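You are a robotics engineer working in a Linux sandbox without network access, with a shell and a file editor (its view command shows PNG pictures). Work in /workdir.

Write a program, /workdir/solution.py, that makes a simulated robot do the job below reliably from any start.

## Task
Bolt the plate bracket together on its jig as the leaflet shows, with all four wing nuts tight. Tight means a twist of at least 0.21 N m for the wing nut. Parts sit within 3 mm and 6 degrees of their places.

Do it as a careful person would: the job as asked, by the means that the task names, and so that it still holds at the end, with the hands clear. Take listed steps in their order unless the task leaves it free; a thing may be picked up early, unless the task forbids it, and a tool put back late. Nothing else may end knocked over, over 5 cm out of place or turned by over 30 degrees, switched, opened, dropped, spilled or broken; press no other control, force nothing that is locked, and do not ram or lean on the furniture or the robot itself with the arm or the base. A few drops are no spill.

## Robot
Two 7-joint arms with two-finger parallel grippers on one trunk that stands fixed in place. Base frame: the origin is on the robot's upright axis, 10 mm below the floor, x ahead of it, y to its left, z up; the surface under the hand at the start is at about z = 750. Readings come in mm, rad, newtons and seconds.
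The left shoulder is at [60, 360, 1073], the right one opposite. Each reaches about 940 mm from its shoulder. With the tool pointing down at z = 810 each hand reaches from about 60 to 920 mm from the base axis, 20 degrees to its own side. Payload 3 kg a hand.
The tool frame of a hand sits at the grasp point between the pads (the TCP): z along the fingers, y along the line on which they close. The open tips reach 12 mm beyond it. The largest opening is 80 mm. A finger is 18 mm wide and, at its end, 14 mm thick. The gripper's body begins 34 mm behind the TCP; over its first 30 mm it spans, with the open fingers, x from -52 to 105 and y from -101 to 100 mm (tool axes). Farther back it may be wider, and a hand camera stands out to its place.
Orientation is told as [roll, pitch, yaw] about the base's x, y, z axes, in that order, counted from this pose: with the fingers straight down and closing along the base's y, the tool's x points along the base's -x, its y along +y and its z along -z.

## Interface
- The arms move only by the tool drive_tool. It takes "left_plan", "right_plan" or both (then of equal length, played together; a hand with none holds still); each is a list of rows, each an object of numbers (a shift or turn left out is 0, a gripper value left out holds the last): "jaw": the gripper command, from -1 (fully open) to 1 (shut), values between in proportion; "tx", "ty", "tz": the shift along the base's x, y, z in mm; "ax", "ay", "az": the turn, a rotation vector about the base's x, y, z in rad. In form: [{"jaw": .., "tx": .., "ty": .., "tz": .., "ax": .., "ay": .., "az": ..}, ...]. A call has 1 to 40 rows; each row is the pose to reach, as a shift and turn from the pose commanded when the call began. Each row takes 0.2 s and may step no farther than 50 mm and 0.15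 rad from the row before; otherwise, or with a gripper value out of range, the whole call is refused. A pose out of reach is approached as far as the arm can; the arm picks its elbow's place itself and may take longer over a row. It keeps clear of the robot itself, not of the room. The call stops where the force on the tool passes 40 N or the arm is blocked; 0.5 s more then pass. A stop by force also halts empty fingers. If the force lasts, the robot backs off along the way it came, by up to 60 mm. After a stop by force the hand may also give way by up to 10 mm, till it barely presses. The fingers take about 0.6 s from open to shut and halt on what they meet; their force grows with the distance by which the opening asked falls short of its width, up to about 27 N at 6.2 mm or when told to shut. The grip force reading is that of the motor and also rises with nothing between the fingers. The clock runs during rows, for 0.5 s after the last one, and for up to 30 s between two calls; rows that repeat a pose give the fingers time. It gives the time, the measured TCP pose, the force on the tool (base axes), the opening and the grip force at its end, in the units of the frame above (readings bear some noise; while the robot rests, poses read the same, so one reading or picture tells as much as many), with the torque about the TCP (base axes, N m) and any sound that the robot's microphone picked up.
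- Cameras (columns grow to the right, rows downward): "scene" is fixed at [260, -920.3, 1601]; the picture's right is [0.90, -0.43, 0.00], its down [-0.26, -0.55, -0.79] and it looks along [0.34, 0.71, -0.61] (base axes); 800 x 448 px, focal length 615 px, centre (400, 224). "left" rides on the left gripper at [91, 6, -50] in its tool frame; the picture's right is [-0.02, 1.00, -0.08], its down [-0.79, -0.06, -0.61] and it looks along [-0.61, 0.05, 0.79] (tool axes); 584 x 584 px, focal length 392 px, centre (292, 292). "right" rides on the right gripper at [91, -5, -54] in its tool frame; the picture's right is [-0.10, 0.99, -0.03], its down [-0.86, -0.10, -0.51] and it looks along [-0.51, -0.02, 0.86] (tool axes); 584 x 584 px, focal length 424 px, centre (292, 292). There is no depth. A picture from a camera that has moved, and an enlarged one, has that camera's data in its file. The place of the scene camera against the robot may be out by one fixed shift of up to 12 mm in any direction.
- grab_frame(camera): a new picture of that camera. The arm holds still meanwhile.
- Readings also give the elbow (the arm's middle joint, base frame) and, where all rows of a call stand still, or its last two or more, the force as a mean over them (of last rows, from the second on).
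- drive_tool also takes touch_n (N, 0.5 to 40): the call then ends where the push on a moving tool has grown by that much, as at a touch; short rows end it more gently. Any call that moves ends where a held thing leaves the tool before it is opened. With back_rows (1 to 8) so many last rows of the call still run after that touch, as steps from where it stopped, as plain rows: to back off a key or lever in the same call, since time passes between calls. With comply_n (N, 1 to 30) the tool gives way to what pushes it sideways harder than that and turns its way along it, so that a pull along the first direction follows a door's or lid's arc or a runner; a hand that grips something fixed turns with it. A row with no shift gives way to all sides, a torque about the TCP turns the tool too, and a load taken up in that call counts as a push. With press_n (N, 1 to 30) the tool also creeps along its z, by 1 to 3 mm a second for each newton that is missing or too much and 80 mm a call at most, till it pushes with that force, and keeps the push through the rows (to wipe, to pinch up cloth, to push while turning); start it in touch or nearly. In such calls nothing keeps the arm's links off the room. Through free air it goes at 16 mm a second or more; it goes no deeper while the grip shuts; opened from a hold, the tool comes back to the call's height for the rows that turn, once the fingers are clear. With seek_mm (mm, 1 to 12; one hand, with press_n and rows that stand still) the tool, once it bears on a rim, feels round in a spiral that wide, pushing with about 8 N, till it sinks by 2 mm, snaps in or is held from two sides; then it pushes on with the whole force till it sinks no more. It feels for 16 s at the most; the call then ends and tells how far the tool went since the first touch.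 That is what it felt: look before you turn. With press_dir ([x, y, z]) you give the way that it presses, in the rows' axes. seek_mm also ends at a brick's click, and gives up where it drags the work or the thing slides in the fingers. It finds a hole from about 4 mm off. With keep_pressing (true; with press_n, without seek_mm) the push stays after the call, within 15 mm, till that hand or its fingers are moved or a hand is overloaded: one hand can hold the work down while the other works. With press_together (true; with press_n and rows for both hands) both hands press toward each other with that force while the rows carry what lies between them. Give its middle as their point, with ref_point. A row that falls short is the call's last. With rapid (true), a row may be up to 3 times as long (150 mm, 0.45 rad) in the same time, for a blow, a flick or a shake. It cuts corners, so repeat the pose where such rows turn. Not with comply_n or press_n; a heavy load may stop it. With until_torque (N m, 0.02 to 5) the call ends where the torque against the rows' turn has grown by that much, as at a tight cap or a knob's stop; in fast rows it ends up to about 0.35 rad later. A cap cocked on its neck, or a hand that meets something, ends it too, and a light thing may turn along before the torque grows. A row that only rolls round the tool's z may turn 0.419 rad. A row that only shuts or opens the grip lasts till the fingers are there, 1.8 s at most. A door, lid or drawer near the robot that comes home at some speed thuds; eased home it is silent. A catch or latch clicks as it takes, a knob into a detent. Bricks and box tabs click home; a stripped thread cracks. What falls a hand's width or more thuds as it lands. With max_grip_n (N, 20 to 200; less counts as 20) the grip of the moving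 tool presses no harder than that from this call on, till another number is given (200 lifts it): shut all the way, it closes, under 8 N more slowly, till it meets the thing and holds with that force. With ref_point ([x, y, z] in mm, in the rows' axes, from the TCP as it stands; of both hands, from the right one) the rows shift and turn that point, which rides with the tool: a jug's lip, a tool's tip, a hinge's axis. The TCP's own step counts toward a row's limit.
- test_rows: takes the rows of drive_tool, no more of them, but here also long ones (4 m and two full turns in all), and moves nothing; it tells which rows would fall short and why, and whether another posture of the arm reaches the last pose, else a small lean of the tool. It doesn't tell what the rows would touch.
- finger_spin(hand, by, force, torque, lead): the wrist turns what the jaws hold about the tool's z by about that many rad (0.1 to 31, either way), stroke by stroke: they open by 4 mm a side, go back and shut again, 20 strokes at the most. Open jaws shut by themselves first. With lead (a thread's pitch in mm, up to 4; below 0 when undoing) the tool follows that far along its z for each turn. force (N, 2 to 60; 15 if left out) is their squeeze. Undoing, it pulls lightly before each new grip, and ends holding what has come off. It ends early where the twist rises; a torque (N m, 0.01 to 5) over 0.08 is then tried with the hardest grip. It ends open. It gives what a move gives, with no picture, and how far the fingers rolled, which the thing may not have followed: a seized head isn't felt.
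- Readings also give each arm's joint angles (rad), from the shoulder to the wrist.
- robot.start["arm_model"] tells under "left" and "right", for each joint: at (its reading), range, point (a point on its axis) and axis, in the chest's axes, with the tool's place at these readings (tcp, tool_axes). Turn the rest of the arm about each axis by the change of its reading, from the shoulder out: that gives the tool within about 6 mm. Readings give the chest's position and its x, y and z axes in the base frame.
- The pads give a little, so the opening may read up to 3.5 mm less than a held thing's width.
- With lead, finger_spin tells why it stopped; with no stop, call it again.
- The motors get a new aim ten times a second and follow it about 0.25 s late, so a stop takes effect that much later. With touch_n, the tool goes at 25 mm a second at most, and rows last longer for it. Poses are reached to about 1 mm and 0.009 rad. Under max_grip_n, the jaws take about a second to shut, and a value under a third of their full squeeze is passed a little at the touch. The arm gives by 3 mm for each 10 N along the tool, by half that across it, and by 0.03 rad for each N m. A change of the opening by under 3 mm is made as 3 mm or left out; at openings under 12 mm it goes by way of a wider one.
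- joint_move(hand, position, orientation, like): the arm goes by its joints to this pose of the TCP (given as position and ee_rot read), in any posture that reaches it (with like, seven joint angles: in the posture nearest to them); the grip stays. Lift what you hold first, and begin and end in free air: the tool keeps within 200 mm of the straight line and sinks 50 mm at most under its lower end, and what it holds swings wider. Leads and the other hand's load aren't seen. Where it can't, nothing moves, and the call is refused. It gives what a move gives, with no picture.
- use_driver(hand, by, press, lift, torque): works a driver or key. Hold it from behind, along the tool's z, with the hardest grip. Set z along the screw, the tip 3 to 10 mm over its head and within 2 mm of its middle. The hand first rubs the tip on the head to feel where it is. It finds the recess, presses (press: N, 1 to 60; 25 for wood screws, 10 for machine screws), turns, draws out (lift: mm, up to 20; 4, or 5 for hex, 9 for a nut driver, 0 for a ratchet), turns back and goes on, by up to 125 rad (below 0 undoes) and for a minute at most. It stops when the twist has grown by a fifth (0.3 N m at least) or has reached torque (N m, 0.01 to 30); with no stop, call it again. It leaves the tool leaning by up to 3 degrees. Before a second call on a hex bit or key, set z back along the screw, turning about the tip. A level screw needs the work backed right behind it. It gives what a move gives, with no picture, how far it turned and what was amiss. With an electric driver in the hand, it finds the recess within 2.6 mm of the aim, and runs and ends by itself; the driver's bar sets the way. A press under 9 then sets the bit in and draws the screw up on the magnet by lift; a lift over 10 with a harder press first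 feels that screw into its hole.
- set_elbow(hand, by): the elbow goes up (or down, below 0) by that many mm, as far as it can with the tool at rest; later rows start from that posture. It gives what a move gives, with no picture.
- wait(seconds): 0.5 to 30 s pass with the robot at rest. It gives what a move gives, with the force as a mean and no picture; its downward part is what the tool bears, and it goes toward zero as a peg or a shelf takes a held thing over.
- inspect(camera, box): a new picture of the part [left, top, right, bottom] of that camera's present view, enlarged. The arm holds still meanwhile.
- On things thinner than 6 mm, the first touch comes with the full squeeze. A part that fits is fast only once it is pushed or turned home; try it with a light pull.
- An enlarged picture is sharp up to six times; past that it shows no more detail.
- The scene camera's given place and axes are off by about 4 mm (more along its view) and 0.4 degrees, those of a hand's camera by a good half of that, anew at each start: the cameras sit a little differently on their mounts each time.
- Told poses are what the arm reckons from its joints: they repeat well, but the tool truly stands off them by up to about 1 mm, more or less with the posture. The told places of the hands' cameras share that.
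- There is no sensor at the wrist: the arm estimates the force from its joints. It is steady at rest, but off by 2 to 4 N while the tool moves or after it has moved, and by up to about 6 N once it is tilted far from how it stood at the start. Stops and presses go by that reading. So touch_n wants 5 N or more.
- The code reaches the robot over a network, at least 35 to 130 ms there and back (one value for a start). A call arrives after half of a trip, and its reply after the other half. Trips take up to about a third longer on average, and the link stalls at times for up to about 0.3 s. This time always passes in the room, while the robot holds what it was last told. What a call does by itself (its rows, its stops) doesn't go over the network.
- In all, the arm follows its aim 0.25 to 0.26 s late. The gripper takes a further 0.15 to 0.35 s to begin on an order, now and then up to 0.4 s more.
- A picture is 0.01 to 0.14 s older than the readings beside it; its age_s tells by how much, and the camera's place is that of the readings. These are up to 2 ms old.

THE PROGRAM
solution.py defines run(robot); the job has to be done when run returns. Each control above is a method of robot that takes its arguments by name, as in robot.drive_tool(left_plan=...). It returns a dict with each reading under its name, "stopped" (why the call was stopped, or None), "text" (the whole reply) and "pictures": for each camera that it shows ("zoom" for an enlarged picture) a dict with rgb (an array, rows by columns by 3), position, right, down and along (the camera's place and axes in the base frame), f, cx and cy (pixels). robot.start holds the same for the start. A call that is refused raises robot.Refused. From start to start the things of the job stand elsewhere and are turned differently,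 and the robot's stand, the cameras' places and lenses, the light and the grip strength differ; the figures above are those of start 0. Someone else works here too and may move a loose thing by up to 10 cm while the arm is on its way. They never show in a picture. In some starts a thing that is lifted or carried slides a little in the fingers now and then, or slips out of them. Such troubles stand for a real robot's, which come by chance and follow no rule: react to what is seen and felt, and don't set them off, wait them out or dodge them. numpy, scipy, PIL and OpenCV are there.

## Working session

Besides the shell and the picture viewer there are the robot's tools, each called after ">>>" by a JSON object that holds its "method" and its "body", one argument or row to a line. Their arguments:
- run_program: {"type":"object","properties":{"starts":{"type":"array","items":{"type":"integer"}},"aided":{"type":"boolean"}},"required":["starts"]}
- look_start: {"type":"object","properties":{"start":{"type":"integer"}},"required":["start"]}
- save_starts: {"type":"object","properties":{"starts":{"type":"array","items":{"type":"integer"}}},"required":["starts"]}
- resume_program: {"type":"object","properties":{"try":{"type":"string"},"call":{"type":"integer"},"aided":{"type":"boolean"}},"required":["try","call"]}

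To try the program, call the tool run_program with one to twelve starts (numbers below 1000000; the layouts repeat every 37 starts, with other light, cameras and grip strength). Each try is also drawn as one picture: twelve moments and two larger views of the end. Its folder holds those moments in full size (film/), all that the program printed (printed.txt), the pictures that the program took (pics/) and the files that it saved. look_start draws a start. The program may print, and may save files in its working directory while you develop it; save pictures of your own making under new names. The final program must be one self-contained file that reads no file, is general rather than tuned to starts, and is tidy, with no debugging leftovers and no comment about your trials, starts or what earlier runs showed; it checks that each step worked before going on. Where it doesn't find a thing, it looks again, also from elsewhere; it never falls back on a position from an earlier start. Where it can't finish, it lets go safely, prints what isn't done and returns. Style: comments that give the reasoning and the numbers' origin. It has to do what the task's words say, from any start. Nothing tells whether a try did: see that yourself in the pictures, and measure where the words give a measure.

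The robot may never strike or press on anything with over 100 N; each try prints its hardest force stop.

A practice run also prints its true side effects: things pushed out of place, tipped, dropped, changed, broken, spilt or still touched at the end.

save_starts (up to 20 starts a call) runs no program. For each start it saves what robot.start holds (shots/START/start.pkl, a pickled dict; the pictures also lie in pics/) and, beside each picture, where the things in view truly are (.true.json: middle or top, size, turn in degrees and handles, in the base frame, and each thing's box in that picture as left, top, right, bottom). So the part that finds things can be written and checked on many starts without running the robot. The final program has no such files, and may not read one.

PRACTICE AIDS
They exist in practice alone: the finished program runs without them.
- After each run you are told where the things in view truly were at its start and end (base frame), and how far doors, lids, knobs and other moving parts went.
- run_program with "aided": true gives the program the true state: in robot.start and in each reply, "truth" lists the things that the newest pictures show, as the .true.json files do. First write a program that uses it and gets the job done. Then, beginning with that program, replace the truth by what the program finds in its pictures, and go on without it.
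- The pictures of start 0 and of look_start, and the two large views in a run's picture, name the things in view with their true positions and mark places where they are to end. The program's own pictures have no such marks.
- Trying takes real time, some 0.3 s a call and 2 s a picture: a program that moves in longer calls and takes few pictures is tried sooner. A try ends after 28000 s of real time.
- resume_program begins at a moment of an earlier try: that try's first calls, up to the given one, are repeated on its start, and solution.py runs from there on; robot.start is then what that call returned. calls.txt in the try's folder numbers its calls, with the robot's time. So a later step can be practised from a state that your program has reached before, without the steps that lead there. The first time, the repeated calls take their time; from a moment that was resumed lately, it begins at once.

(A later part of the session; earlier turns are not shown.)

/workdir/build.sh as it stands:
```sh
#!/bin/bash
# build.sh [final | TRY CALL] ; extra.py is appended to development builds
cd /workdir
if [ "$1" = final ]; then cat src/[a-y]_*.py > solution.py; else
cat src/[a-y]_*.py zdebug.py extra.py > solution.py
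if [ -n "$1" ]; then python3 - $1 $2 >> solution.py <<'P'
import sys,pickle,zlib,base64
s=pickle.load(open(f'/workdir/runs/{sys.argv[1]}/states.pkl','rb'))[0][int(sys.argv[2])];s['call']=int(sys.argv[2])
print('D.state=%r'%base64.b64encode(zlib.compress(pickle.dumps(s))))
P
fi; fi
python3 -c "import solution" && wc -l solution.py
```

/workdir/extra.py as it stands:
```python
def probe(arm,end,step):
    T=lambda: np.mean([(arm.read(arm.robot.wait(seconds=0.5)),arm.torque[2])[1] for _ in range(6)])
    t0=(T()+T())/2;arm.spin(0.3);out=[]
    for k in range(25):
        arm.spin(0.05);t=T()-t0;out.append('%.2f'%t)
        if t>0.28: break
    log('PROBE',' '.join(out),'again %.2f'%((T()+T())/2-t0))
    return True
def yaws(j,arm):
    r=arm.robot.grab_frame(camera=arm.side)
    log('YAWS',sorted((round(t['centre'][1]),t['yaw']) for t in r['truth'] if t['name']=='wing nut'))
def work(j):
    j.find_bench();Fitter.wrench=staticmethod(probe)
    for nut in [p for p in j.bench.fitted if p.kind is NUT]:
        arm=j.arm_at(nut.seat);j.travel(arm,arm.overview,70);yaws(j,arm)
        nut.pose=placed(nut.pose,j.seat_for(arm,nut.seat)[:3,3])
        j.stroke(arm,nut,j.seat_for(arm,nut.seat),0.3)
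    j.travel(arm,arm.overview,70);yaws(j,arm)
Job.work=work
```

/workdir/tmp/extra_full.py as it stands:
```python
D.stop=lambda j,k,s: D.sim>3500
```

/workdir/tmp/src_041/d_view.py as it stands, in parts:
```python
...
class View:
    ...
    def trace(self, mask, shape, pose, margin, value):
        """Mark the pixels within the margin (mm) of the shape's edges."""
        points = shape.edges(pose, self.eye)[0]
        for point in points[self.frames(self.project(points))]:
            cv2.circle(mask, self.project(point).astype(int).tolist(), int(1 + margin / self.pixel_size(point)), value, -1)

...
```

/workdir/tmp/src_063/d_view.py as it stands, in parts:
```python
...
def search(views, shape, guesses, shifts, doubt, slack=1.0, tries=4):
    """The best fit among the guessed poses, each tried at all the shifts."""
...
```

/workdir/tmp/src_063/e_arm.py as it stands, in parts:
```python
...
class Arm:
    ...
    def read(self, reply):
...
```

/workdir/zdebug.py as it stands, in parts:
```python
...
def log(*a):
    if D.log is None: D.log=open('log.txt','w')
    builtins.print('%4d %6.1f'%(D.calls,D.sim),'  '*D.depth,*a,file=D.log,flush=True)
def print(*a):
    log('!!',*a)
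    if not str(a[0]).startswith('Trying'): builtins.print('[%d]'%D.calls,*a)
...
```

```bash
cd /workdir && cat > tmp/t.py <<'E'
import re,glob,numpy as np
import matplotlib; matplotlib.use('Agg')
E
cat > tmp/t.py <<'E'
import re,glob,numpy as np,sys
allr=[];pts=[]
for d in sorted(sum([glob.glob(f'runs/{r}_*') for r in sys.argv[1:]],[])):
    if not glob.glob(d+'/log.txt'): continue
    L=open(d+'/log.txt').read().split('\n')
    if not any('all four' in l for l in L): continue
    tr={int(l.split()[0]):l for l in open(d+'/trace.txt')}
    tq=lambda c:float(re.search(r'\] (\S+) w ',tr[c])[1])
    st={};fin={};idle=[];kind=None;last={}
    for l in L:
        m=re.search(r'^\s*(\d+)\s+\S+\s+(\w+)',l)
        if not m: continue
        c=int(m[1]);p=re.search(r'\[\s*(\S+)\s+(\S+)\s+(\S+)\s*\] t\S+ y([-\d.]+)',l)
        if m[2]=='choose': kind=l.split()[3]
        if kind!='wing': continue
        if m[2]=='settle_at': idle.append(tq(c))
        if p and m[2]=='line_up': st[round((float(p[2])+90)/60)]=float(p[4])
        if p and m[2]=='measure' and float(p[3])>45: fin[round((float(p[2])+90)/60)]=float(p[4])
    r=[(st[k]-fin[k]-60)%180 for k in sorted(fin) if k in st];allr+=r
    print(d[5:],'idle %.2f sd %.3f'%(np.mean(idle),np.std(idle)),np.round(r))
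print(np.histogram(allr,np.arange(0,181,10))[0])
E
python3 tmp/t.py 052 056 060 064
```

```text
052_start224 idle 0.05 sd 0.026 [179.   0. 180. 179.]
052_start225 idle 0.03 sd 0.037 [180.   0. 180. 179.]
052_start227 idle -0.15 sd 0.047 [  1.   0. 179.   0.]
052_start230 idle 0.15 sd 0.098 [1. 2. 0. 2.]
052_start234 idle 0.15 sd 0.024 [178.   1. 180.   1.]
052_start235 idle 0.08 sd 0.066 [  1.   0.   0. 180.]
052_start239 idle -0.05 sd 0.115 [178. 179.   0. 178.]
056_start259 idle 0.11 sd 0.049 [172. 177. 180.   3.]
056_start260 idle -0.19 sd 0.082 [179.   1. 179.   2.]
056_start263 idle -0.10 sd 0.060 [  0.   1. 179.   2.]
056_start265 idle 0.15 sd 0.070 [179.   0. 179.   2.]
056_start266 idle 0.17 sd 0.094 [  0.   0. 179.   2.]
056_start269 idle 0.06 sd 0.054 [179. 179. 178.   0.]
060_start333 idle 0.04 sd 0.109 [29. 39. 38. 67.]
060_start335 idle 0.09 sd 0.071 [58. 50. 59. 44.]
060_start336 idle 0.17 sd 0.084 [66. 32. 57. 78.]
060_start341 idle -0.06 sd 0.109 [37. 45. 48. 70.]
060_start343 idle 0.31 sd 0.065 [49. 71. 64. 62.]
060_start344 idle 0.15 sd 0.064 [68. 75. 76. 74.]
060_start346 idle 0.08 sd 0.058 [72. 72. 72. 48.]
064_start412 idle -0.00 sd 0.052 [41. 36. 76. 57.]
064_start416 idle -0.04 sd 0.065 [76. 37. 65. 40.]
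064_start419 idle 0.04 sd 0.093 [62. 36. 37. 33.]
064_start421 idle 0.10 sd 0.081 [89. 87. 55. 52.]
064_start422 idle 0.11 sd 0.078 [51. 48. 65. 80.]
064_start423 idle 0.05 sd 0.095 [80. 43. 48. 54.]
064_start425 idle 0.01 sd 0.052 [28. 86. 64. 74.]
064_start426 idle 0.06 sd 0.060 [66. 73. 64. 84.]
[27  0  2  9 10  9 11 14  5  0  0  0  0  0  0  0  0 25]
```

```bash
cd /workdir && cat > tw.py <<'E'
import re,glob,numpy as np,sys
pts=[];F=[]
for d in sorted(sum([glob.glob(f'runs/{r}_*') for r in sys.argv[1:]],[])):
    L=open(d+'/log.txt').read().split('\n')
    if not any('all four' in l for l in L): continue
    tr={int(l.split()[0]):l for l in open(d+'/trace.txt')}
    tq=lambda c:float(re.search(r'\] (\S+) w ',tr[c])[1]);w=lambda c:float(re.search(r' w (\S+)',tr[c])[1]);ro=lambda c:float(re.search(r'\] r(\S+)',tr[c])[1])
    st={};fin={};idle={'l':[],'r':[]};kind=None;S={}
    for l in L:
        m=re.search(r'^\s*(\d+)\s+\S+\s+(\w+)',l)
        if not m: continue
        c=int(m[1]);p=re.search(r'\[\s*([-\d.]+)\s+(\S+)\s+(\S+)\s*\] t\S+ y([-\d.]+)',l)
        if m[2]=='choose': kind=l.split()[3]
        if kind!='wing': continue
        if m[2]=='settle_at': c0=c
        k=p and round((float(p[2])+90)/60)
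        if p and m[2]=='line_up': st[k]=float(p[4]);S[k]=[]
        if p and m[2]=='stroke' and k in S: S[k].append((c0,c,float(p[4])));idle[tr[c0].split()[2]].append(tq(c0))
        if p and m[2]=='measure' and float(p[3])>45: fin[k]=float(p[4])
    for k in fin:
        a=(st[k]-fin[k]-40)%180-20;c0,c1,y=S[k][-1];i=np.mean(idle[tr[c0].split()[2]]);F.append(a)
        for c in range(c0+1,c1):
            if c in tr and w(c)<18: pts.append((a-5.7*(c1-1-c),tq(c)-i,w(c),c==c1-1))
        turned=(y-fin[k]+20)%180-20
        if ro(c0)-ro(c1-1)-26-turned>90: turned+=180
        c0,c1,y=S[k][-2];pts.append((a-turned,tq(c1-1)-i,w(c1-1),2))
        c0,c1,y=S[k][-3];pts.append((-300,tq(c1-1)-i,w(c1-1),2))
P=np.array(pts)
for lo,hi in zip([-301,-299,-150,-120,-90,-60,-30,-15,0,15,30,45,60,75,90],[-299,-150,-120,-90,-60,-30,-15,0,15,30,45,60,75,90,180]):
    s=(P[:,0]>=lo)&(P[:,0]<hi);u=s&(P[:,3]==2)
    if s.any(): print(lo,hi,s.sum(),'%.2f sd %.2f'%(P[s,1].mean(),P[s,1].std()),'| stroke ends',u.sum(),'%.2f'%P[u,1].mean() if u.any() else '')
print(np.sort(np.round(F)))
E
python3 tw.py 060 064
```

```text
-301 -299 60 -0.05 sd 0.08 | stroke ends 60 -0.05
-150 -120 11 -0.04 sd 0.08 | stroke ends 11 -0.04
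-120 -90 11 -0.06 sd 0.07 | stroke ends 11 -0.06
0 15 10 0.17 sd 0.14 | stroke ends 3 0.15
15 30 35 0.22 sd 0.17 | stroke ends 4 0.20
30 45 65 0.23 sd 0.23 | stroke ends 15 0.20
45 60 61 0.23 sd 0.25 | stroke ends 10 0.15
60 75 52 0.35 sd 0.24 | stroke ends 5 0.17
75 90 15 0.45 sd 0.30 | stroke ends 1 -0.04
[28. 29. 32. 33. 36. 36. 37. 37. 37. 38. 39. 40. 41. 43. 44. 45. 48. 48.
 48. 48. 49. 50. 51. 52. 54. 55. 57. 57. 58. 59. 62. 62. 64. 64. 64. 65.
 65. 66. 66. 67. 68. 70. 71. 72. 72. 72. 73. 74. 74. 75. 76. 76. 76. 78.
 80. 80. 84. 86. 87. 89.]
```

```bash
cd /workdir && cp tmp/extra_full.py extra.py && ./build.sh final && awk 'length>120' solution.py; grep -nE "open\(|pickle|imwrite|print\(|sleep|truth|TODO|debug" solution.py; grep -niE "(#|\"\"\").*(\bstarts?\b|\bruns?\b|trial|tried|earlier|layout|observed|found that)" solution.py | cut -c1-170; python3 -m pyflakes solution.py 2>&1 | head
```

```text
2239 solution.py
2205:                print(f"Trying again: {trouble}.")
2232:        print("The bracket is bolted together, with all four wing nuts tight.")
2235:        print(f"Not finished: {setback}. Parts still to fit: {dict(unfitted)}. Wing nuts tight: {len(job.tight)} of 4.")
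253:        """Points all over the shank, and the way that the thread runs there."""
415:        """For each of 12 directions, the distance (px) to the nearest edge that runs so."""
452:        """For each of 12 directions, the pixels within the margin (mm) of an edge of the shape that runs about so."""
463:        """In which of the 12 directions edges run in the picture."""
515:        """For each shift, how near (0 to 1) edge points come to edges in the picture that run their way."""
605:    """The best fit among the guessed poses, each tried at all the shifts."""
918:        self.last_loss, self.searched = apply(board, (-60, -400, 0)), False  # a search starts among the pegs
1010:            if bears:  # a part may lie on these and across their edges: only the edges that run their way are left out
1018:        """The most marked new place where the view has edges of no known thing that run
1092:DODGES = ([(0, 0, 0)], [(0, 0, cant) for cant in (5, 9, 13, 18, 24)],  # tried in turn; see grips
1339:                pose = shift(path[-3]) @ part.pose  # the fingers start a little behind it
1473:        """Go where the camera has the points in free sight, from another side than the earlier eyes."""
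python3.13: No module named pyflakes
```

>>> {"method": "run_program", "body": {
  "starts": [20,21,22,23,24,25,26,27]
}}

```text
start 20: the program ran to its end; ended at 1865 s after 948 calls; force stops 0; side effects: none; picture: runs/066_start20/film.png
truly, at the start (base frame, mm): slim bracket plate middle [622.0, 155.0, 758.0], turned 93.0 degrees; grey felt liner middle [716.0, 361.0, 759.0], turned 167.0 degrees; slim bracket plate middle [707.0, 470.0, 758.0], turned 172.0 degrees; long bolt middle [553.0, 106.0, 762.0], turned -162.0 degrees; white spacer middle [557.0, -160.0, 751.0], turned 151.0 degrees; wide washer middle [684.0, -14.0, 754.0], turned -86.0 degrees; long bolt middle [739.0, -122.0, 762.0], turned -85.0 degrees; white spacer middle [836.0, 170.0, 751.0], turned 64.0 degrees; wide washer middle [687.0, -72.0, 754.0], turned 92.0 degrees; long bolt middle [623.0, 12.0, 762.0], turned 59.0 degrees; white spacer middle [650.0, -129.0, 751.0], turned 83.0 degrees; wide washer middle [690.0, -129.0, 754.0], turned 77.0 degrees; long bolt middle [849.0, -150.0, 762.0], turned 171.0 degrees; white spacer middle [534.0, -109.0, 742.0], turned -94.0 degrees; wide washer middle [693.0, -187.0, 754.0], turned 86.0 degrees; wing nut middle [564.0, -8.0, 749.0], turned -1.0 degrees
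truly, at the end (base frame, mm): slim bracket plate middle [761.0, 160.0, 766.0], turned 93.0 degrees; grey felt liner middle [761.0, 160.0, 770.0], turned 93.0 degrees; slim bracket plate middle [761.0, 160.0, 790.0], turned 93.0 degrees; long bolt middle [762.0, 130.0, 780.0], turned -159.0 degrees; white spacer middle [766.0, 71.0, 781.0], turned -176.0 degrees; wide washer middle [762.0, 130.0, 792.0], turned 33.0 degrees; long bolt middle [759.0, 190.0, 780.0], turned -98.0 degrees; white spacer middle [759.0, 190.0, 781.0], turned 64.0 degrees; wide washer middle [766.0, 70.0, 792.0], turned 49.0 degrees; long bolt middle [765.0, 70.0, 780.0], turned 81.0 degrees; wide washer middle [759.0, 190.0, 792.0], turned 107.0 degrees; long bolt middle [756.0, 250.0, 780.0], turned 142.0 degrees; white spacer middle [756.0, 250.0, 781.0], turned -10.0 degrees; wide washer middle [756.0, 250.0, 792.0], turned 79.0 degrees; wing nut middle [765.0, 70.0, 801.0], turned -137.0 degrees; wing nut middle [762.0, 130.0, 801.0], turned -129.0 degrees
Trying again: the left arm was stopped on its way: stopped in row 7 (left hand): the held thing left the tool; the commanded pose is now the measured one.
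Trying again: no bolt is where one was seen.
Trying again: the left arm was stopped on its way: stopped in row 15 (left hand): the held thing left the tool; the commanded pose is now the measured one.
The bracket is bolted together, with all four wing nuts tight.

start 21: the program ran to its end; ended at 1940 s after 928 calls; force stops 0; side effects: none; picture: runs/066_start21/film.png
truly, at the start (base frame, mm): slim bracket plate middle [620.0, 26.0, 757.0], turned 84.0 degrees; grey felt liner middle [737.0, 212.0, 758.0], turned 2.0 degrees; slim bracket plate middle [746.0, 329.0, 757.0], turned 22.0 degrees; long bolt middle [677.0, -27.0, 761.0], turned -119.0 degrees; white spacer middle [821.0, -59.0, 749.0], turned -141.0 degrees; wide washer middle [651.0, -149.0, 752.0], turned 96.0 degrees; long bolt middle [817.0, -195.0, 761.0], turned 19.0 degrees; white spacer middle [655.0, -342.0, 749.0], turned -9.0 degrees; wide washer middle [645.0, -206.0, 752.0], turned -89.0 degrees; long bolt middle [687.0, 7.0, 761.0], turned -26.0 degrees; white spacer middle [498.0, -329.0, 749.0], turned 138.0 degrees; wide washer middle [638.0, -264.0, 752.0], turned 74.0 degrees; long bolt middle [670.0, -85.0, 761.0], turned 127.0 degrees; white spacer middle [517.0, -211.0, 749.0], turned 109.0 degrees; wide washer middle [632.0, -321.0, 752.0], turned -90.0 degrees; wing nut middle [579.0, -112.0, 748.0], turned -97.0 degrees
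truly, at the end (base frame, mm): slim bracket plate middle [754.0, 11.0, 788.0], turned 84.0 degrees; grey felt liner middle [755.0, 12.0, 768.0], turned -96.0 degrees; slim bracket plate middle [755.0, 11.0, 765.0], turned -96.0 degrees; long bolt middle [751.0, -19.0, 779.0], turned -108.0 degrees; white spacer middle [763.0, 100.0, 779.0], turned -111.0 degrees; long bolt middle [764.0, 101.0, 779.0], turned 11.0 degrees; wide washer middle [764.0, 101.0, 791.0], turned -65.0 degrees; long bolt middle [744.0, -78.0, 779.0], turned -50.0 degrees; long bolt middle [757.0, 41.0, 779.0], turned 132.0 degrees; wing nut middle [757.0, 41.0, 800.0], turned -132.0 degrees; wing nut middle [744.0, -78.0, 800.0], turned 6.0 degrees; wing nut middle [751.0, -19.0, 800.0], turned 175.0 degrees; wing nut middle [764.0, 101.0, 800.0], turned -145.0 degrees; label middle [623.0, -694.0, 807.0], turned -96.0 degrees; label feeder middle [663.0, -698.0, 770.0], turned -96.0 degrees; mailer left inner wall middle [574.0, -815.0, 734.0], turned to 0.0 degrees (shut 90.0, open 0.0)
truly, parts that move: mailer left inner wall turns from 90 (shut) to 0 (open) degrees: 0 at the start, 0 to 0 on the way, 0 at the end
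Trying again: the right arm was stopped on its way: stopped in row 13 (right hand): the held thing left the tool; the commanded pose is now the measured one.
The bracket is bolted together, with all four wing nuts tight.

start 22: the program ran to its end; ended at 2127 s after 1078 calls; force stops 0; side effects: none; picture: runs/066_start22/film.png
truly, at the start (base frame, mm): slim bracket plate middle [655.0, 77.0, 763.0], turned 83.0 degrees; grey felt liner middle [771.0, 271.0, 764.0], turned 155.0 degrees; slim bracket plate middle [785.0, 378.0, 763.0], turned 172.0 degrees; long bolt middle [877.0, 137.0, 767.0], turned -28.0 degrees; white spacer middle [617.0, -128.0, 756.0], turned -20.0 degrees; wide washer middle [684.0, -97.0, 758.0], turned 84.0 degrees; long bolt middle [534.0, -111.0, 758.0], turned -128.0 degrees; white spacer middle [851.0, -91.0, 756.0], turned 180.0 degrees; wide washer middle [678.0, -155.0, 758.0], turned -93.0 degrees; long bolt middle [583.0, -14.0, 767.0], turned 179.0 degrees; white spacer middle [842.0, -157.0, 756.0], turned 127.0 degrees; wide washer middle [671.0, -213.0, 758.0], turned 67.0 degrees; long bolt middle [673.0, -55.0, 767.0], turned -162.0 degrees; white spacer middle [550.0, -294.0, 756.0], turned 116.0 degrees; wide washer middle [664.0, -270.0, 758.0], turned 75.0 degrees; wing nut middle [725.0, -167.0, 754.0], turned -130.0 degrees
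truly, at the end (base frame, mm): slim bracket plate middle [788.0, 61.0, 771.0], turned 84.0 degrees; grey felt liner middle [788.0, 62.0, 775.0], turned 84.0 degrees; slim bracket plate middle [788.0, 62.0, 795.0], turned 84.0 degrees; long bolt middle [799.0, 152.0, 785.0], turned -110.0 degrees; wide washer middle [798.0, 151.0, 797.0], turned 108.0 degrees; wing nut middle [792.0, 92.0, 806.0], turned -153.0 degrees; wing nut middle [799.0, 152.0, 806.0], turned -124.0 degrees; label middle [652.0, -642.0, 814.0], turned -97.0 degrees; label feeder middle [692.0, -647.0, 776.0], turned -97.0 degrees; mailer left inner wall middle [602.0, -763.0, 740.0], turned to 0.0 degrees (shut 90.0, open 0.0); mailer left front ear middle [507.0, -832.0, 740.0], turned to -0.0 degrees (shut 90.0, open 0.0); mailer left wall top middle [598.0, -797.0, 740.0], turned to 0.0 degrees (shut 90.0, open 0.0); mailer left outer wall middle [594.0, -832.0, 740.0], turned to -0.0 degrees (shut 90.0, open 0.0)
truly, parts that move: mailer left inner wall turns from 90 (shut) to 0 (open) degrees: 0 at the start, 0 to 0 on the way, 0 at the end; mailer left front ear turns from 90 (shut) to 0 (open) degrees: -0 at the start, -0 to -0 on the way, -0 at the end; mailer left wall top turns from 90 (shut) to 0 (open) degrees: 0 at the start, 0 to 0 on the way, 0 at the end; mailer left outer wall turns from 90 (shut) to 0 (open) degrees: -0 at the start, -0 to -0 on the way, -0 at the end
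Trying again: the washer can't be fitted as it is held.
Trying again: the washer can't be fitted as it is held.
Trying again: the washer has slid in the fingers.
Trying again: the washer has slid in the fingers.
The bracket is bolted together, with all four wing nuts tight.

start 23: the program ran to its end; ended at 2033 s after 1049 calls; force stops 0; side effects: none; picture: runs/066_start23/film.png
truly, at the start (base frame, mm): slim bracket plate middle [548.0, 210.0, 764.0], turned 89.0 degrees; grey felt liner middle [645.0, 410.0, 765.0], turned -3.0 degrees; slim bracket plate middle [654.0, 522.0, 764.0], turned 167.0 degrees; long bolt middle [721.0, 348.0, 768.0], turned -156.0 degrees; white spacer middle [469.0, 130.0, 756.0], turned -63.0 degrees; wide washer middle [594.0, 39.0, 759.0], turned -110.0 degrees; long bolt middle [457.0, 71.0, 768.0], turned 80.0 degrees; white spacer middle [619.0, -155.0, 756.0], turned -36.0 degrees; wide washer middle [593.0, -19.0, 759.0], turned -79.0 degrees; long bolt middle [760.0, 243.0, 768.0], turned 168.0 degrees; white spacer middle [534.0, 22.0, 756.0], turned 156.0 degrees; wide washer middle [591.0, -77.0, 759.0], turned 105.0 degrees; long bolt middle [608.0, 163.0, 768.0], turned -118.0 degrees; white spacer middle [510.0, -16.0, 756.0], turned -80.0 degrees; wide washer middle [590.0, -135.0, 759.0], turned -112.0 degrees; wing nut middle [768.0, 45.0, 755.0], turned 47.0 degrees
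truly, at the end (base frame, mm): slim bracket plate middle [682.0, 207.0, 772.0], turned 89.0 degrees; grey felt liner middle [683.0, 207.0, 776.0], turned -91.0 degrees; slim bracket plate middle [682.0, 207.0, 796.0], turned 89.0 degrees; long bolt middle [682.0, 177.0, 786.0], turned 137.0 degrees; white spacer middle [684.0, 297.0, 786.0], turned -78.0 degrees; long bolt middle [681.0, 117.0, 786.0], turned 136.0 degrees; wide washer middle [683.0, 237.0, 798.0], turned 134.0 degrees; long bolt middle [685.0, 297.0, 786.0], turned 136.0 degrees; wide washer middle [684.0, 297.0, 798.0], turned -75.0 degrees; wing nut middle [685.0, 297.0, 807.0], turned -105.0 degrees; label middle [612.0, -506.0, 815.0], turned -91.0 degrees; mailer left front ear middle [486.0, -709.0, 741.0], turned to -0.0 degrees (shut 90.0, open 0.0); mailer left inner wall middle [574.0, -631.0, 741.0], turned to 0.0 degrees (shut 90.0, open 0.0); mailer left wall top middle [573.0, -666.0, 741.0], turned to 0.0 degrees (shut 90.0, open 0.0); mailer left outer wall middle [572.0, -700.0, 741.0], turned to -0.0 degrees (shut 90.0, open 0.0); label feeder middle [653.0, -507.0, 777.0], turned -91.0 degrees
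truly, parts that move: mailer left front ear turns from 90 (shut) to 0 (open) degrees: -0 at the start, -0 to -0 on the way, -0 at the end; mailer left inner wall turns from 90 (shut) to 0 (open) degrees: 0 at the start, 0 to 0 on the way, 0 at the end; mailer left wall top turns from 90 (shut) to 0 (open) degrees: 0 at the start, 0 to 0 on the way, 0 at the end; mailer left outer wall turns from 90 (shut) to 0 (open) degrees: -0 at the start, -0 to -0 on the way, -0 at the end
Trying again: the bolt has slid in the fingers.
Trying again: the bolt has slid in the fingers.
Trying again: no bolt is where one was seen.
Trying again: the spacer has slid in the fingers.
Trying again: the left arm was stopped on its way: stopped in row 6 (left hand): the held thing left the tool; the commanded pose is now the measured one.
The bracket is bolted together, with all four wing nuts tight.

start 24: the program ran to its end; ended at 1783 s after 929 calls; force stops 0; side effects: none; picture: runs/066_start24/film.png
truly, at the start (base frame, mm): slim bracket plate middle [600.0, 203.0, 764.0], turned 91.0 degrees; grey felt liner middle [689.0, 405.0, 765.0], turned 19.0 degrees; slim bracket plate middle [692.0, 518.0, 764.0], turned -7.0 degrees; long bolt middle [529.0, 113.0, 768.0], turned -56.0 degrees; white spacer middle [565.0, 68.0, 756.0], turned 4.0 degrees; wide washer middle [653.0, 34.0, 759.0], turned -103.0 degrees; long bolt middle [808.0, 87.0, 768.0], turned 106.0 degrees; white spacer middle [837.0, -28.0, 756.0], turned -47.0 degrees; wide washer middle [654.0, -24.0, 759.0], turned -83.0 degrees; long bolt middle [648.0, 162.0, 768.0], turned -97.0 degrees; white spacer middle [742.0, 63.0, 756.0], turned -50.0 degrees; wide washer middle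 [655.0, -82.0, 759.0], turned 76.0 degrees; long bolt middle [725.0, -78.0, 768.0], turned -37.0 degrees; white spacer middle [538.0, 10.0, 756.0], turned 152.0 degrees; wide washer middle [656.0, -140.0, 759.0], turned 95.0 degrees; wing nut middle [537.0, 171.0, 755.0], turned 128.0 degrees
truly, at the end (base frame, mm): slim bracket plate middle [735.0, 205.0, 772.0], turned 91.0 degrees; grey felt liner middle [735.0, 205.0, 775.0], turned -89.0 degrees; slim bracket plate middle [734.0, 205.0, 795.0], turned -89.0 degrees; long bolt middle [735.0, 175.0, 786.0], turned -103.0 degrees; long bolt middle [734.0, 235.0, 786.0], turned 79.0 degrees; long bolt middle [736.0, 115.0, 786.0], turned -101.0 degrees; white spacer middle [737.0, 115.0, 786.0], turned -43.0 degrees; long bolt middle [733.0, 295.0, 786.0], turned -101.0 degrees; wide washer middle [733.0, 295.0, 798.0], turned 138.0 degrees; wing nut middle [736.0, 115.0, 807.0], turned -160.0 degrees; wing nut middle [733.0, 295.0, 807.0], turned -155.0 degrees; wing nut middle [735.0, 175.0, 807.0], turned -167.0 degrees; wing nut middle [734.0, 235.0, 807.0], turned 31.0 degrees; label middle [693.0, -511.0, 814.0], turned -89.0 degrees; mailer left front ear middle [575.0, -718.0, 741.0], turned to -0.0 degrees (shut 90.0, open 0.0); mailer left inner wall middle [660.0, -637.0, 741.0], turned to 0.0 degrees (shut 90.0, open 0.0)
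truly, parts that move: mailer left front ear turns from 90 (shut) to 0 (open) degrees: -0 at the start, -0 to -0 on the way, -0 at the end; mailer left inner wall turns from 90 (shut) to 0 (open) degrees: 0 at the start, 0 to 0 on the way, 0 at the end
Trying again: the spacer didn't go down onto its seat.
The bracket is bolted together, with all four wing nuts tight.

start 25: the program ran to its end; ended at 1800 s after 886 calls; force stops 0; side effects: none; picture: runs/066_start25/film.png
truly, at the start (base frame, mm): slim bracket plate middle [557.0, 100.0, 761.0], turned 88.0 degrees; grey felt liner middle [661.0, 292.0, 762.0], turned 11.0 degrees; slim bracket plate middle [675.0, 396.0, 761.0], turned -166.0 degrees; long bolt middle [602.0, -270.0, 765.0], turned 166.0 degrees; white spacer middle [472.0, 105.0, 753.0], turned 2.0 degrees; wide washer middle [598.0, -75.0, 756.0], turned -80.0 degrees; long bolt middle [744.0, -61.0, 765.0], turned -121.0 degrees; white spacer middle [611.0, 28.0, 753.0], turned -108.0 degrees; wide washer middle [594.0, -133.0, 756.0], turned 69.0 degrees; long bolt middle [527.0, -202.0, 765.0], turned -120.0 degrees; white spacer middle [460.0, -283.0, 753.0], turned -131.0 degrees; wide washer middle [590.0, -191.0, 756.0], turned -98.0 degrees; long bolt middle [567.0, -228.0, 765.0], turned -81.0 degrees; white spacer middle [759.0, -103.0, 753.0], turned 58.0 degrees; wide washer middle [587.0, -249.0, 756.0], turned 101.0 degrees; wing nut middle [764.0, -273.0, 752.0], turned 125.0 degrees
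truly, at the end (base frame, mm): slim bracket plate middle [693.0, 89.0, 769.0], turned 87.0 degrees; grey felt liner middle [693.0, 90.0, 772.0], turned 87.0 degrees; slim bracket plate middle [693.0, 89.0, 792.0], turned 87.0 degrees; long bolt middle [698.0, 179.0, 783.0], turned 135.0 degrees; wide washer middle [691.0, 59.0, 795.0], turned -65.0 degrees; long bolt middle [687.0, -1.0, 783.0], turned -167.0 degrees; white spacer middle [688.0, -1.0, 783.0], turned -111.0 degrees; white spacer middle [697.0, 179.0, 783.0], turned 68.0 degrees; wide washer middle [698.0, 179.0, 795.0], turned 139.0 degrees; wing nut middle [695.0, 119.0, 804.0], turned -178.0 degrees; wing nut middle [687.0, -1.0, 804.0], turned -168.0 degrees; wing nut middle [698.0, 179.0, 804.0], turned -119.0 degrees; wing nut middle [691.0, 59.0, 804.0], turned -163.0 degrees; label middle [594.0, -621.0, 811.0], turned -94.0 degrees; label feeder middle [635.0, -624.0, 774.0], turned -94.0 degrees; mailer left inner wall middle [551.0, -745.0, 738.0], turned to 0.0 degrees (shut 90.0, open 0.0)
truly, parts that move: mailer left inner wall turns from 90 (shut) to 0 (open) degrees: 0 at the start, 0 to 0 on the way, 0 at the end
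The bracket is bolted together, with all four wing nuts tight.

start 26: the program ran to its end; ended at 1612 s after 841 calls; force stops 0; side effects: none; picture: runs/066_start26/film.png
truly, at the start (base frame, mm): slim bracket plate middle [545.0, 235.0, 766.0], turned 95.0 degrees; grey felt liner middle [628.0, 437.0, 767.0], turned 171.0 degrees; slim bracket plate middle [626.0, 554.0, 766.0], turned -170.0 degrees; long bolt middle [614.0, 284.0, 770.0], turned -122.0 degrees; white spacer middle [472.0, 173.0, 758.0], turned 78.0 degrees; wide washer middle [610.0, 70.0, 761.0], turned 90.0 degrees; long bolt middle [470.0, 133.0, 770.0], turned -74.0 degrees; white spacer middle [536.0, 43.0, 758.0], turned -51.0 degrees; wide washer middle [614.0, 11.0, 761.0], turned 104.0 degrees; long bolt middle [666.0, 42.0, 770.0], turned 77.0 degrees; white spacer middle [495.0, -136.0, 758.0], turned -53.0 degrees; wide washer middle [618.0, -47.0, 761.0], turned -91.0 degrees; long bolt middle [528.0, -65.0, 770.0], turned -37.0 degrees; white spacer middle [557.0, 93.0, 758.0], turned -53.0 degrees; wide washer middle [623.0, -105.0, 761.0], turned -85.0 degrees; wing nut middle [781.0, 135.0, 757.0], turned 9.0 degrees
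truly, at the end (base frame, mm): slim bracket plate middle [684.0, 244.0, 774.0], turned 94.0 degrees; grey felt liner middle [684.0, 245.0, 777.0], turned 94.0 degrees; slim bracket plate middle [684.0, 244.0, 797.0], turned 94.0 degrees; long bolt middle [690.0, 155.0, 788.0], turned -159.0 degrees; white spacer middle [686.0, 215.0, 788.0], turned 94.0 degrees; wide washer middle [690.0, 154.0, 800.0], turned 87.0 degrees; long bolt middle [682.0, 274.0, 788.0], turned -99.0 degrees; white spacer middle [682.0, 274.0, 788.0], turned -26.0 degrees; wide washer middle [686.0, 214.0, 800.0], turned 124.0 degrees; long bolt middle [686.0, 214.0, 788.0], turned 81.0 degrees; long bolt middle [678.0, 334.0, 788.0], turned -39.0 degrees; white spacer middle [691.0, 154.0, 788.0], turned -41.0 degrees; wide washer middle [678.0, 334.0, 800.0], turned -18.0 degrees; wing nut middle [678.0, 334.0, 809.0], turned -125.0 degrees; wing nut middle [686.0, 214.0, 809.0], turned -125.0 degrees; wing nut middle [682.0, 274.0, 809.0], turned -116.0 degrees
The bracket is bolted together, with all four wing nuts tight.

start 27: the program ran to its end; ended at 1690 s after 877 calls; force stops 0; side effects: none; picture: runs/066_start27/film.png
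truly, at the start (base frame, mm): slim bracket plate middle [527.0, 210.0, 757.0], turned 95.0 degrees; grey felt liner middle [602.0, 413.0, 758.0], turned 168.0 degrees; slim bracket plate middle [592.0, 521.0, 757.0], turned -1.0 degrees; long bolt middle [472.0, -34.0, 761.0], turned -134.0 degrees; white spacer middle [458.0, 60.0, 750.0], turned 128.0 degrees; wide washer middle [592.0, 44.0, 752.0], turned 87.0 degrees; long bolt middle [572.0, 299.0, 761.0], turned 21.0 degrees; white spacer middle [450.0, -133.0, 741.0], turned 100.0 degrees; wide washer middle [597.0, -13.0, 752.0], turned 82.0 degrees; long bolt middle [548.0, -119.0, 761.0], turned -101.0 degrees; white spacer middle [753.0, 94.0, 750.0], turned -20.0 degrees; wide washer middle [602.0, -71.0, 752.0], turned -95.0 degrees; long bolt middle [647.0, 34.0, 761.0], turned 117.0 degrees; white spacer middle [680.0, 1.0, 750.0], turned 17.0 degrees; wide washer middle [607.0, -128.0, 752.0], turned 113.0 degrees; wing nut middle [453.0, -86.0, 739.0], turned 170.0 degrees
truly, at the end (base frame, mm): slim bracket plate middle [661.0, 222.0, 765.0], turned 95.0 degrees; grey felt liner middle [661.0, 222.0, 769.0], turned 95.0 degrees; slim bracket plate middle [662.0, 222.0, 789.0], turned -84.0 degrees; wide washer middle [664.0, 191.0, 791.0], turned 104.0 degrees; long bolt middle [669.0, 132.0, 779.0], turned -37.0 degrees; long bolt middle [654.0, 311.0, 779.0], turned -158.0 degrees; white spacer middle [658.0, 252.0, 780.0], turned -9.0 degrees; long bolt middle [664.0, 192.0, 779.0], turned 84.0 degrees; white spacer middle [670.0, 132.0, 780.0], turned 20.0 degrees; wide washer middle [653.0, 311.0, 791.0], turned 153.0 degrees; wing nut middle [659.0, 251.0, 800.0], turned -140.0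 degrees; wing nut middle [669.0, 132.0, 800.0], turned -137.0 degrees; wing nut middle [654.0, 311.0, 800.0], turned -119.0 degrees; wing nut middle [664.0, 192.0, 800.0], turned -143.0 degrees; label middle [670.0, -496.0, 808.0], turned -85.0 degrees; mailer left front ear middle [566.0, -711.0, 734.0], turned to -0.0 degrees (shut 90.0, open 0.0)
truly, parts that move: mailer left front ear turns from 90 (shut) to 0 (open) degrees: -0 at the start, -0 to -0 on the way, -0 at the end
Trying again: the fingers didn't take the spacer as planned.
The bracket is bolted together, with all four wing nuts tight.
```

```bash
cd /workdir && cat src/[a-y]_*.py | cmp - solution.py && echo final-intact; cp solution.py tmp/final_066.py; ls runs/066_start23 runs/066_start23/film; ls runs/066_start23/pics | sort -n | tail -4; cat > ends.py <<'E'
import sys,glob,os,cv2,numpy as np
rows=[]
for d in sorted(glob.glob(f'runs/{sys.argv[1]}_*')):
    F=sorted(glob.glob(d+'/pics/*zoom*.png')+glob.glob(d+'/pics/*zoom*.jpg'),key=lambda f:int(os.path.basename(f).split('_')[0]))[-8:]
    r=np.hstack([cv2.resize(cv2.imread(f),(170,170),interpolation=cv2.INTER_AREA) for f in F])
    cv2.putText(r,d.split('start')[1],(3,20),0,.7,(255,0,255),2);rows.append(r)
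cv2.imwrite('tmp/m.jpg',np.vstack(rows))
E
python3 ends.py 066
```

```text
final-intact
runs/066_start23:
calls.txt
film
film.png
pics
printed.txt
solution.py

runs/066_start23/film:
00_0s.png
01_55s.png
02_129s.png
03_183s.png
04_292s.png
05_467s.png
06_726s.png
07_953s.png
08_1179s.png
09_1378s.png
10_1700s.png
11_2033s.png
1110_zoom.json
1110_zoom.png
1112_zoom.json
1112_zoom.png
```

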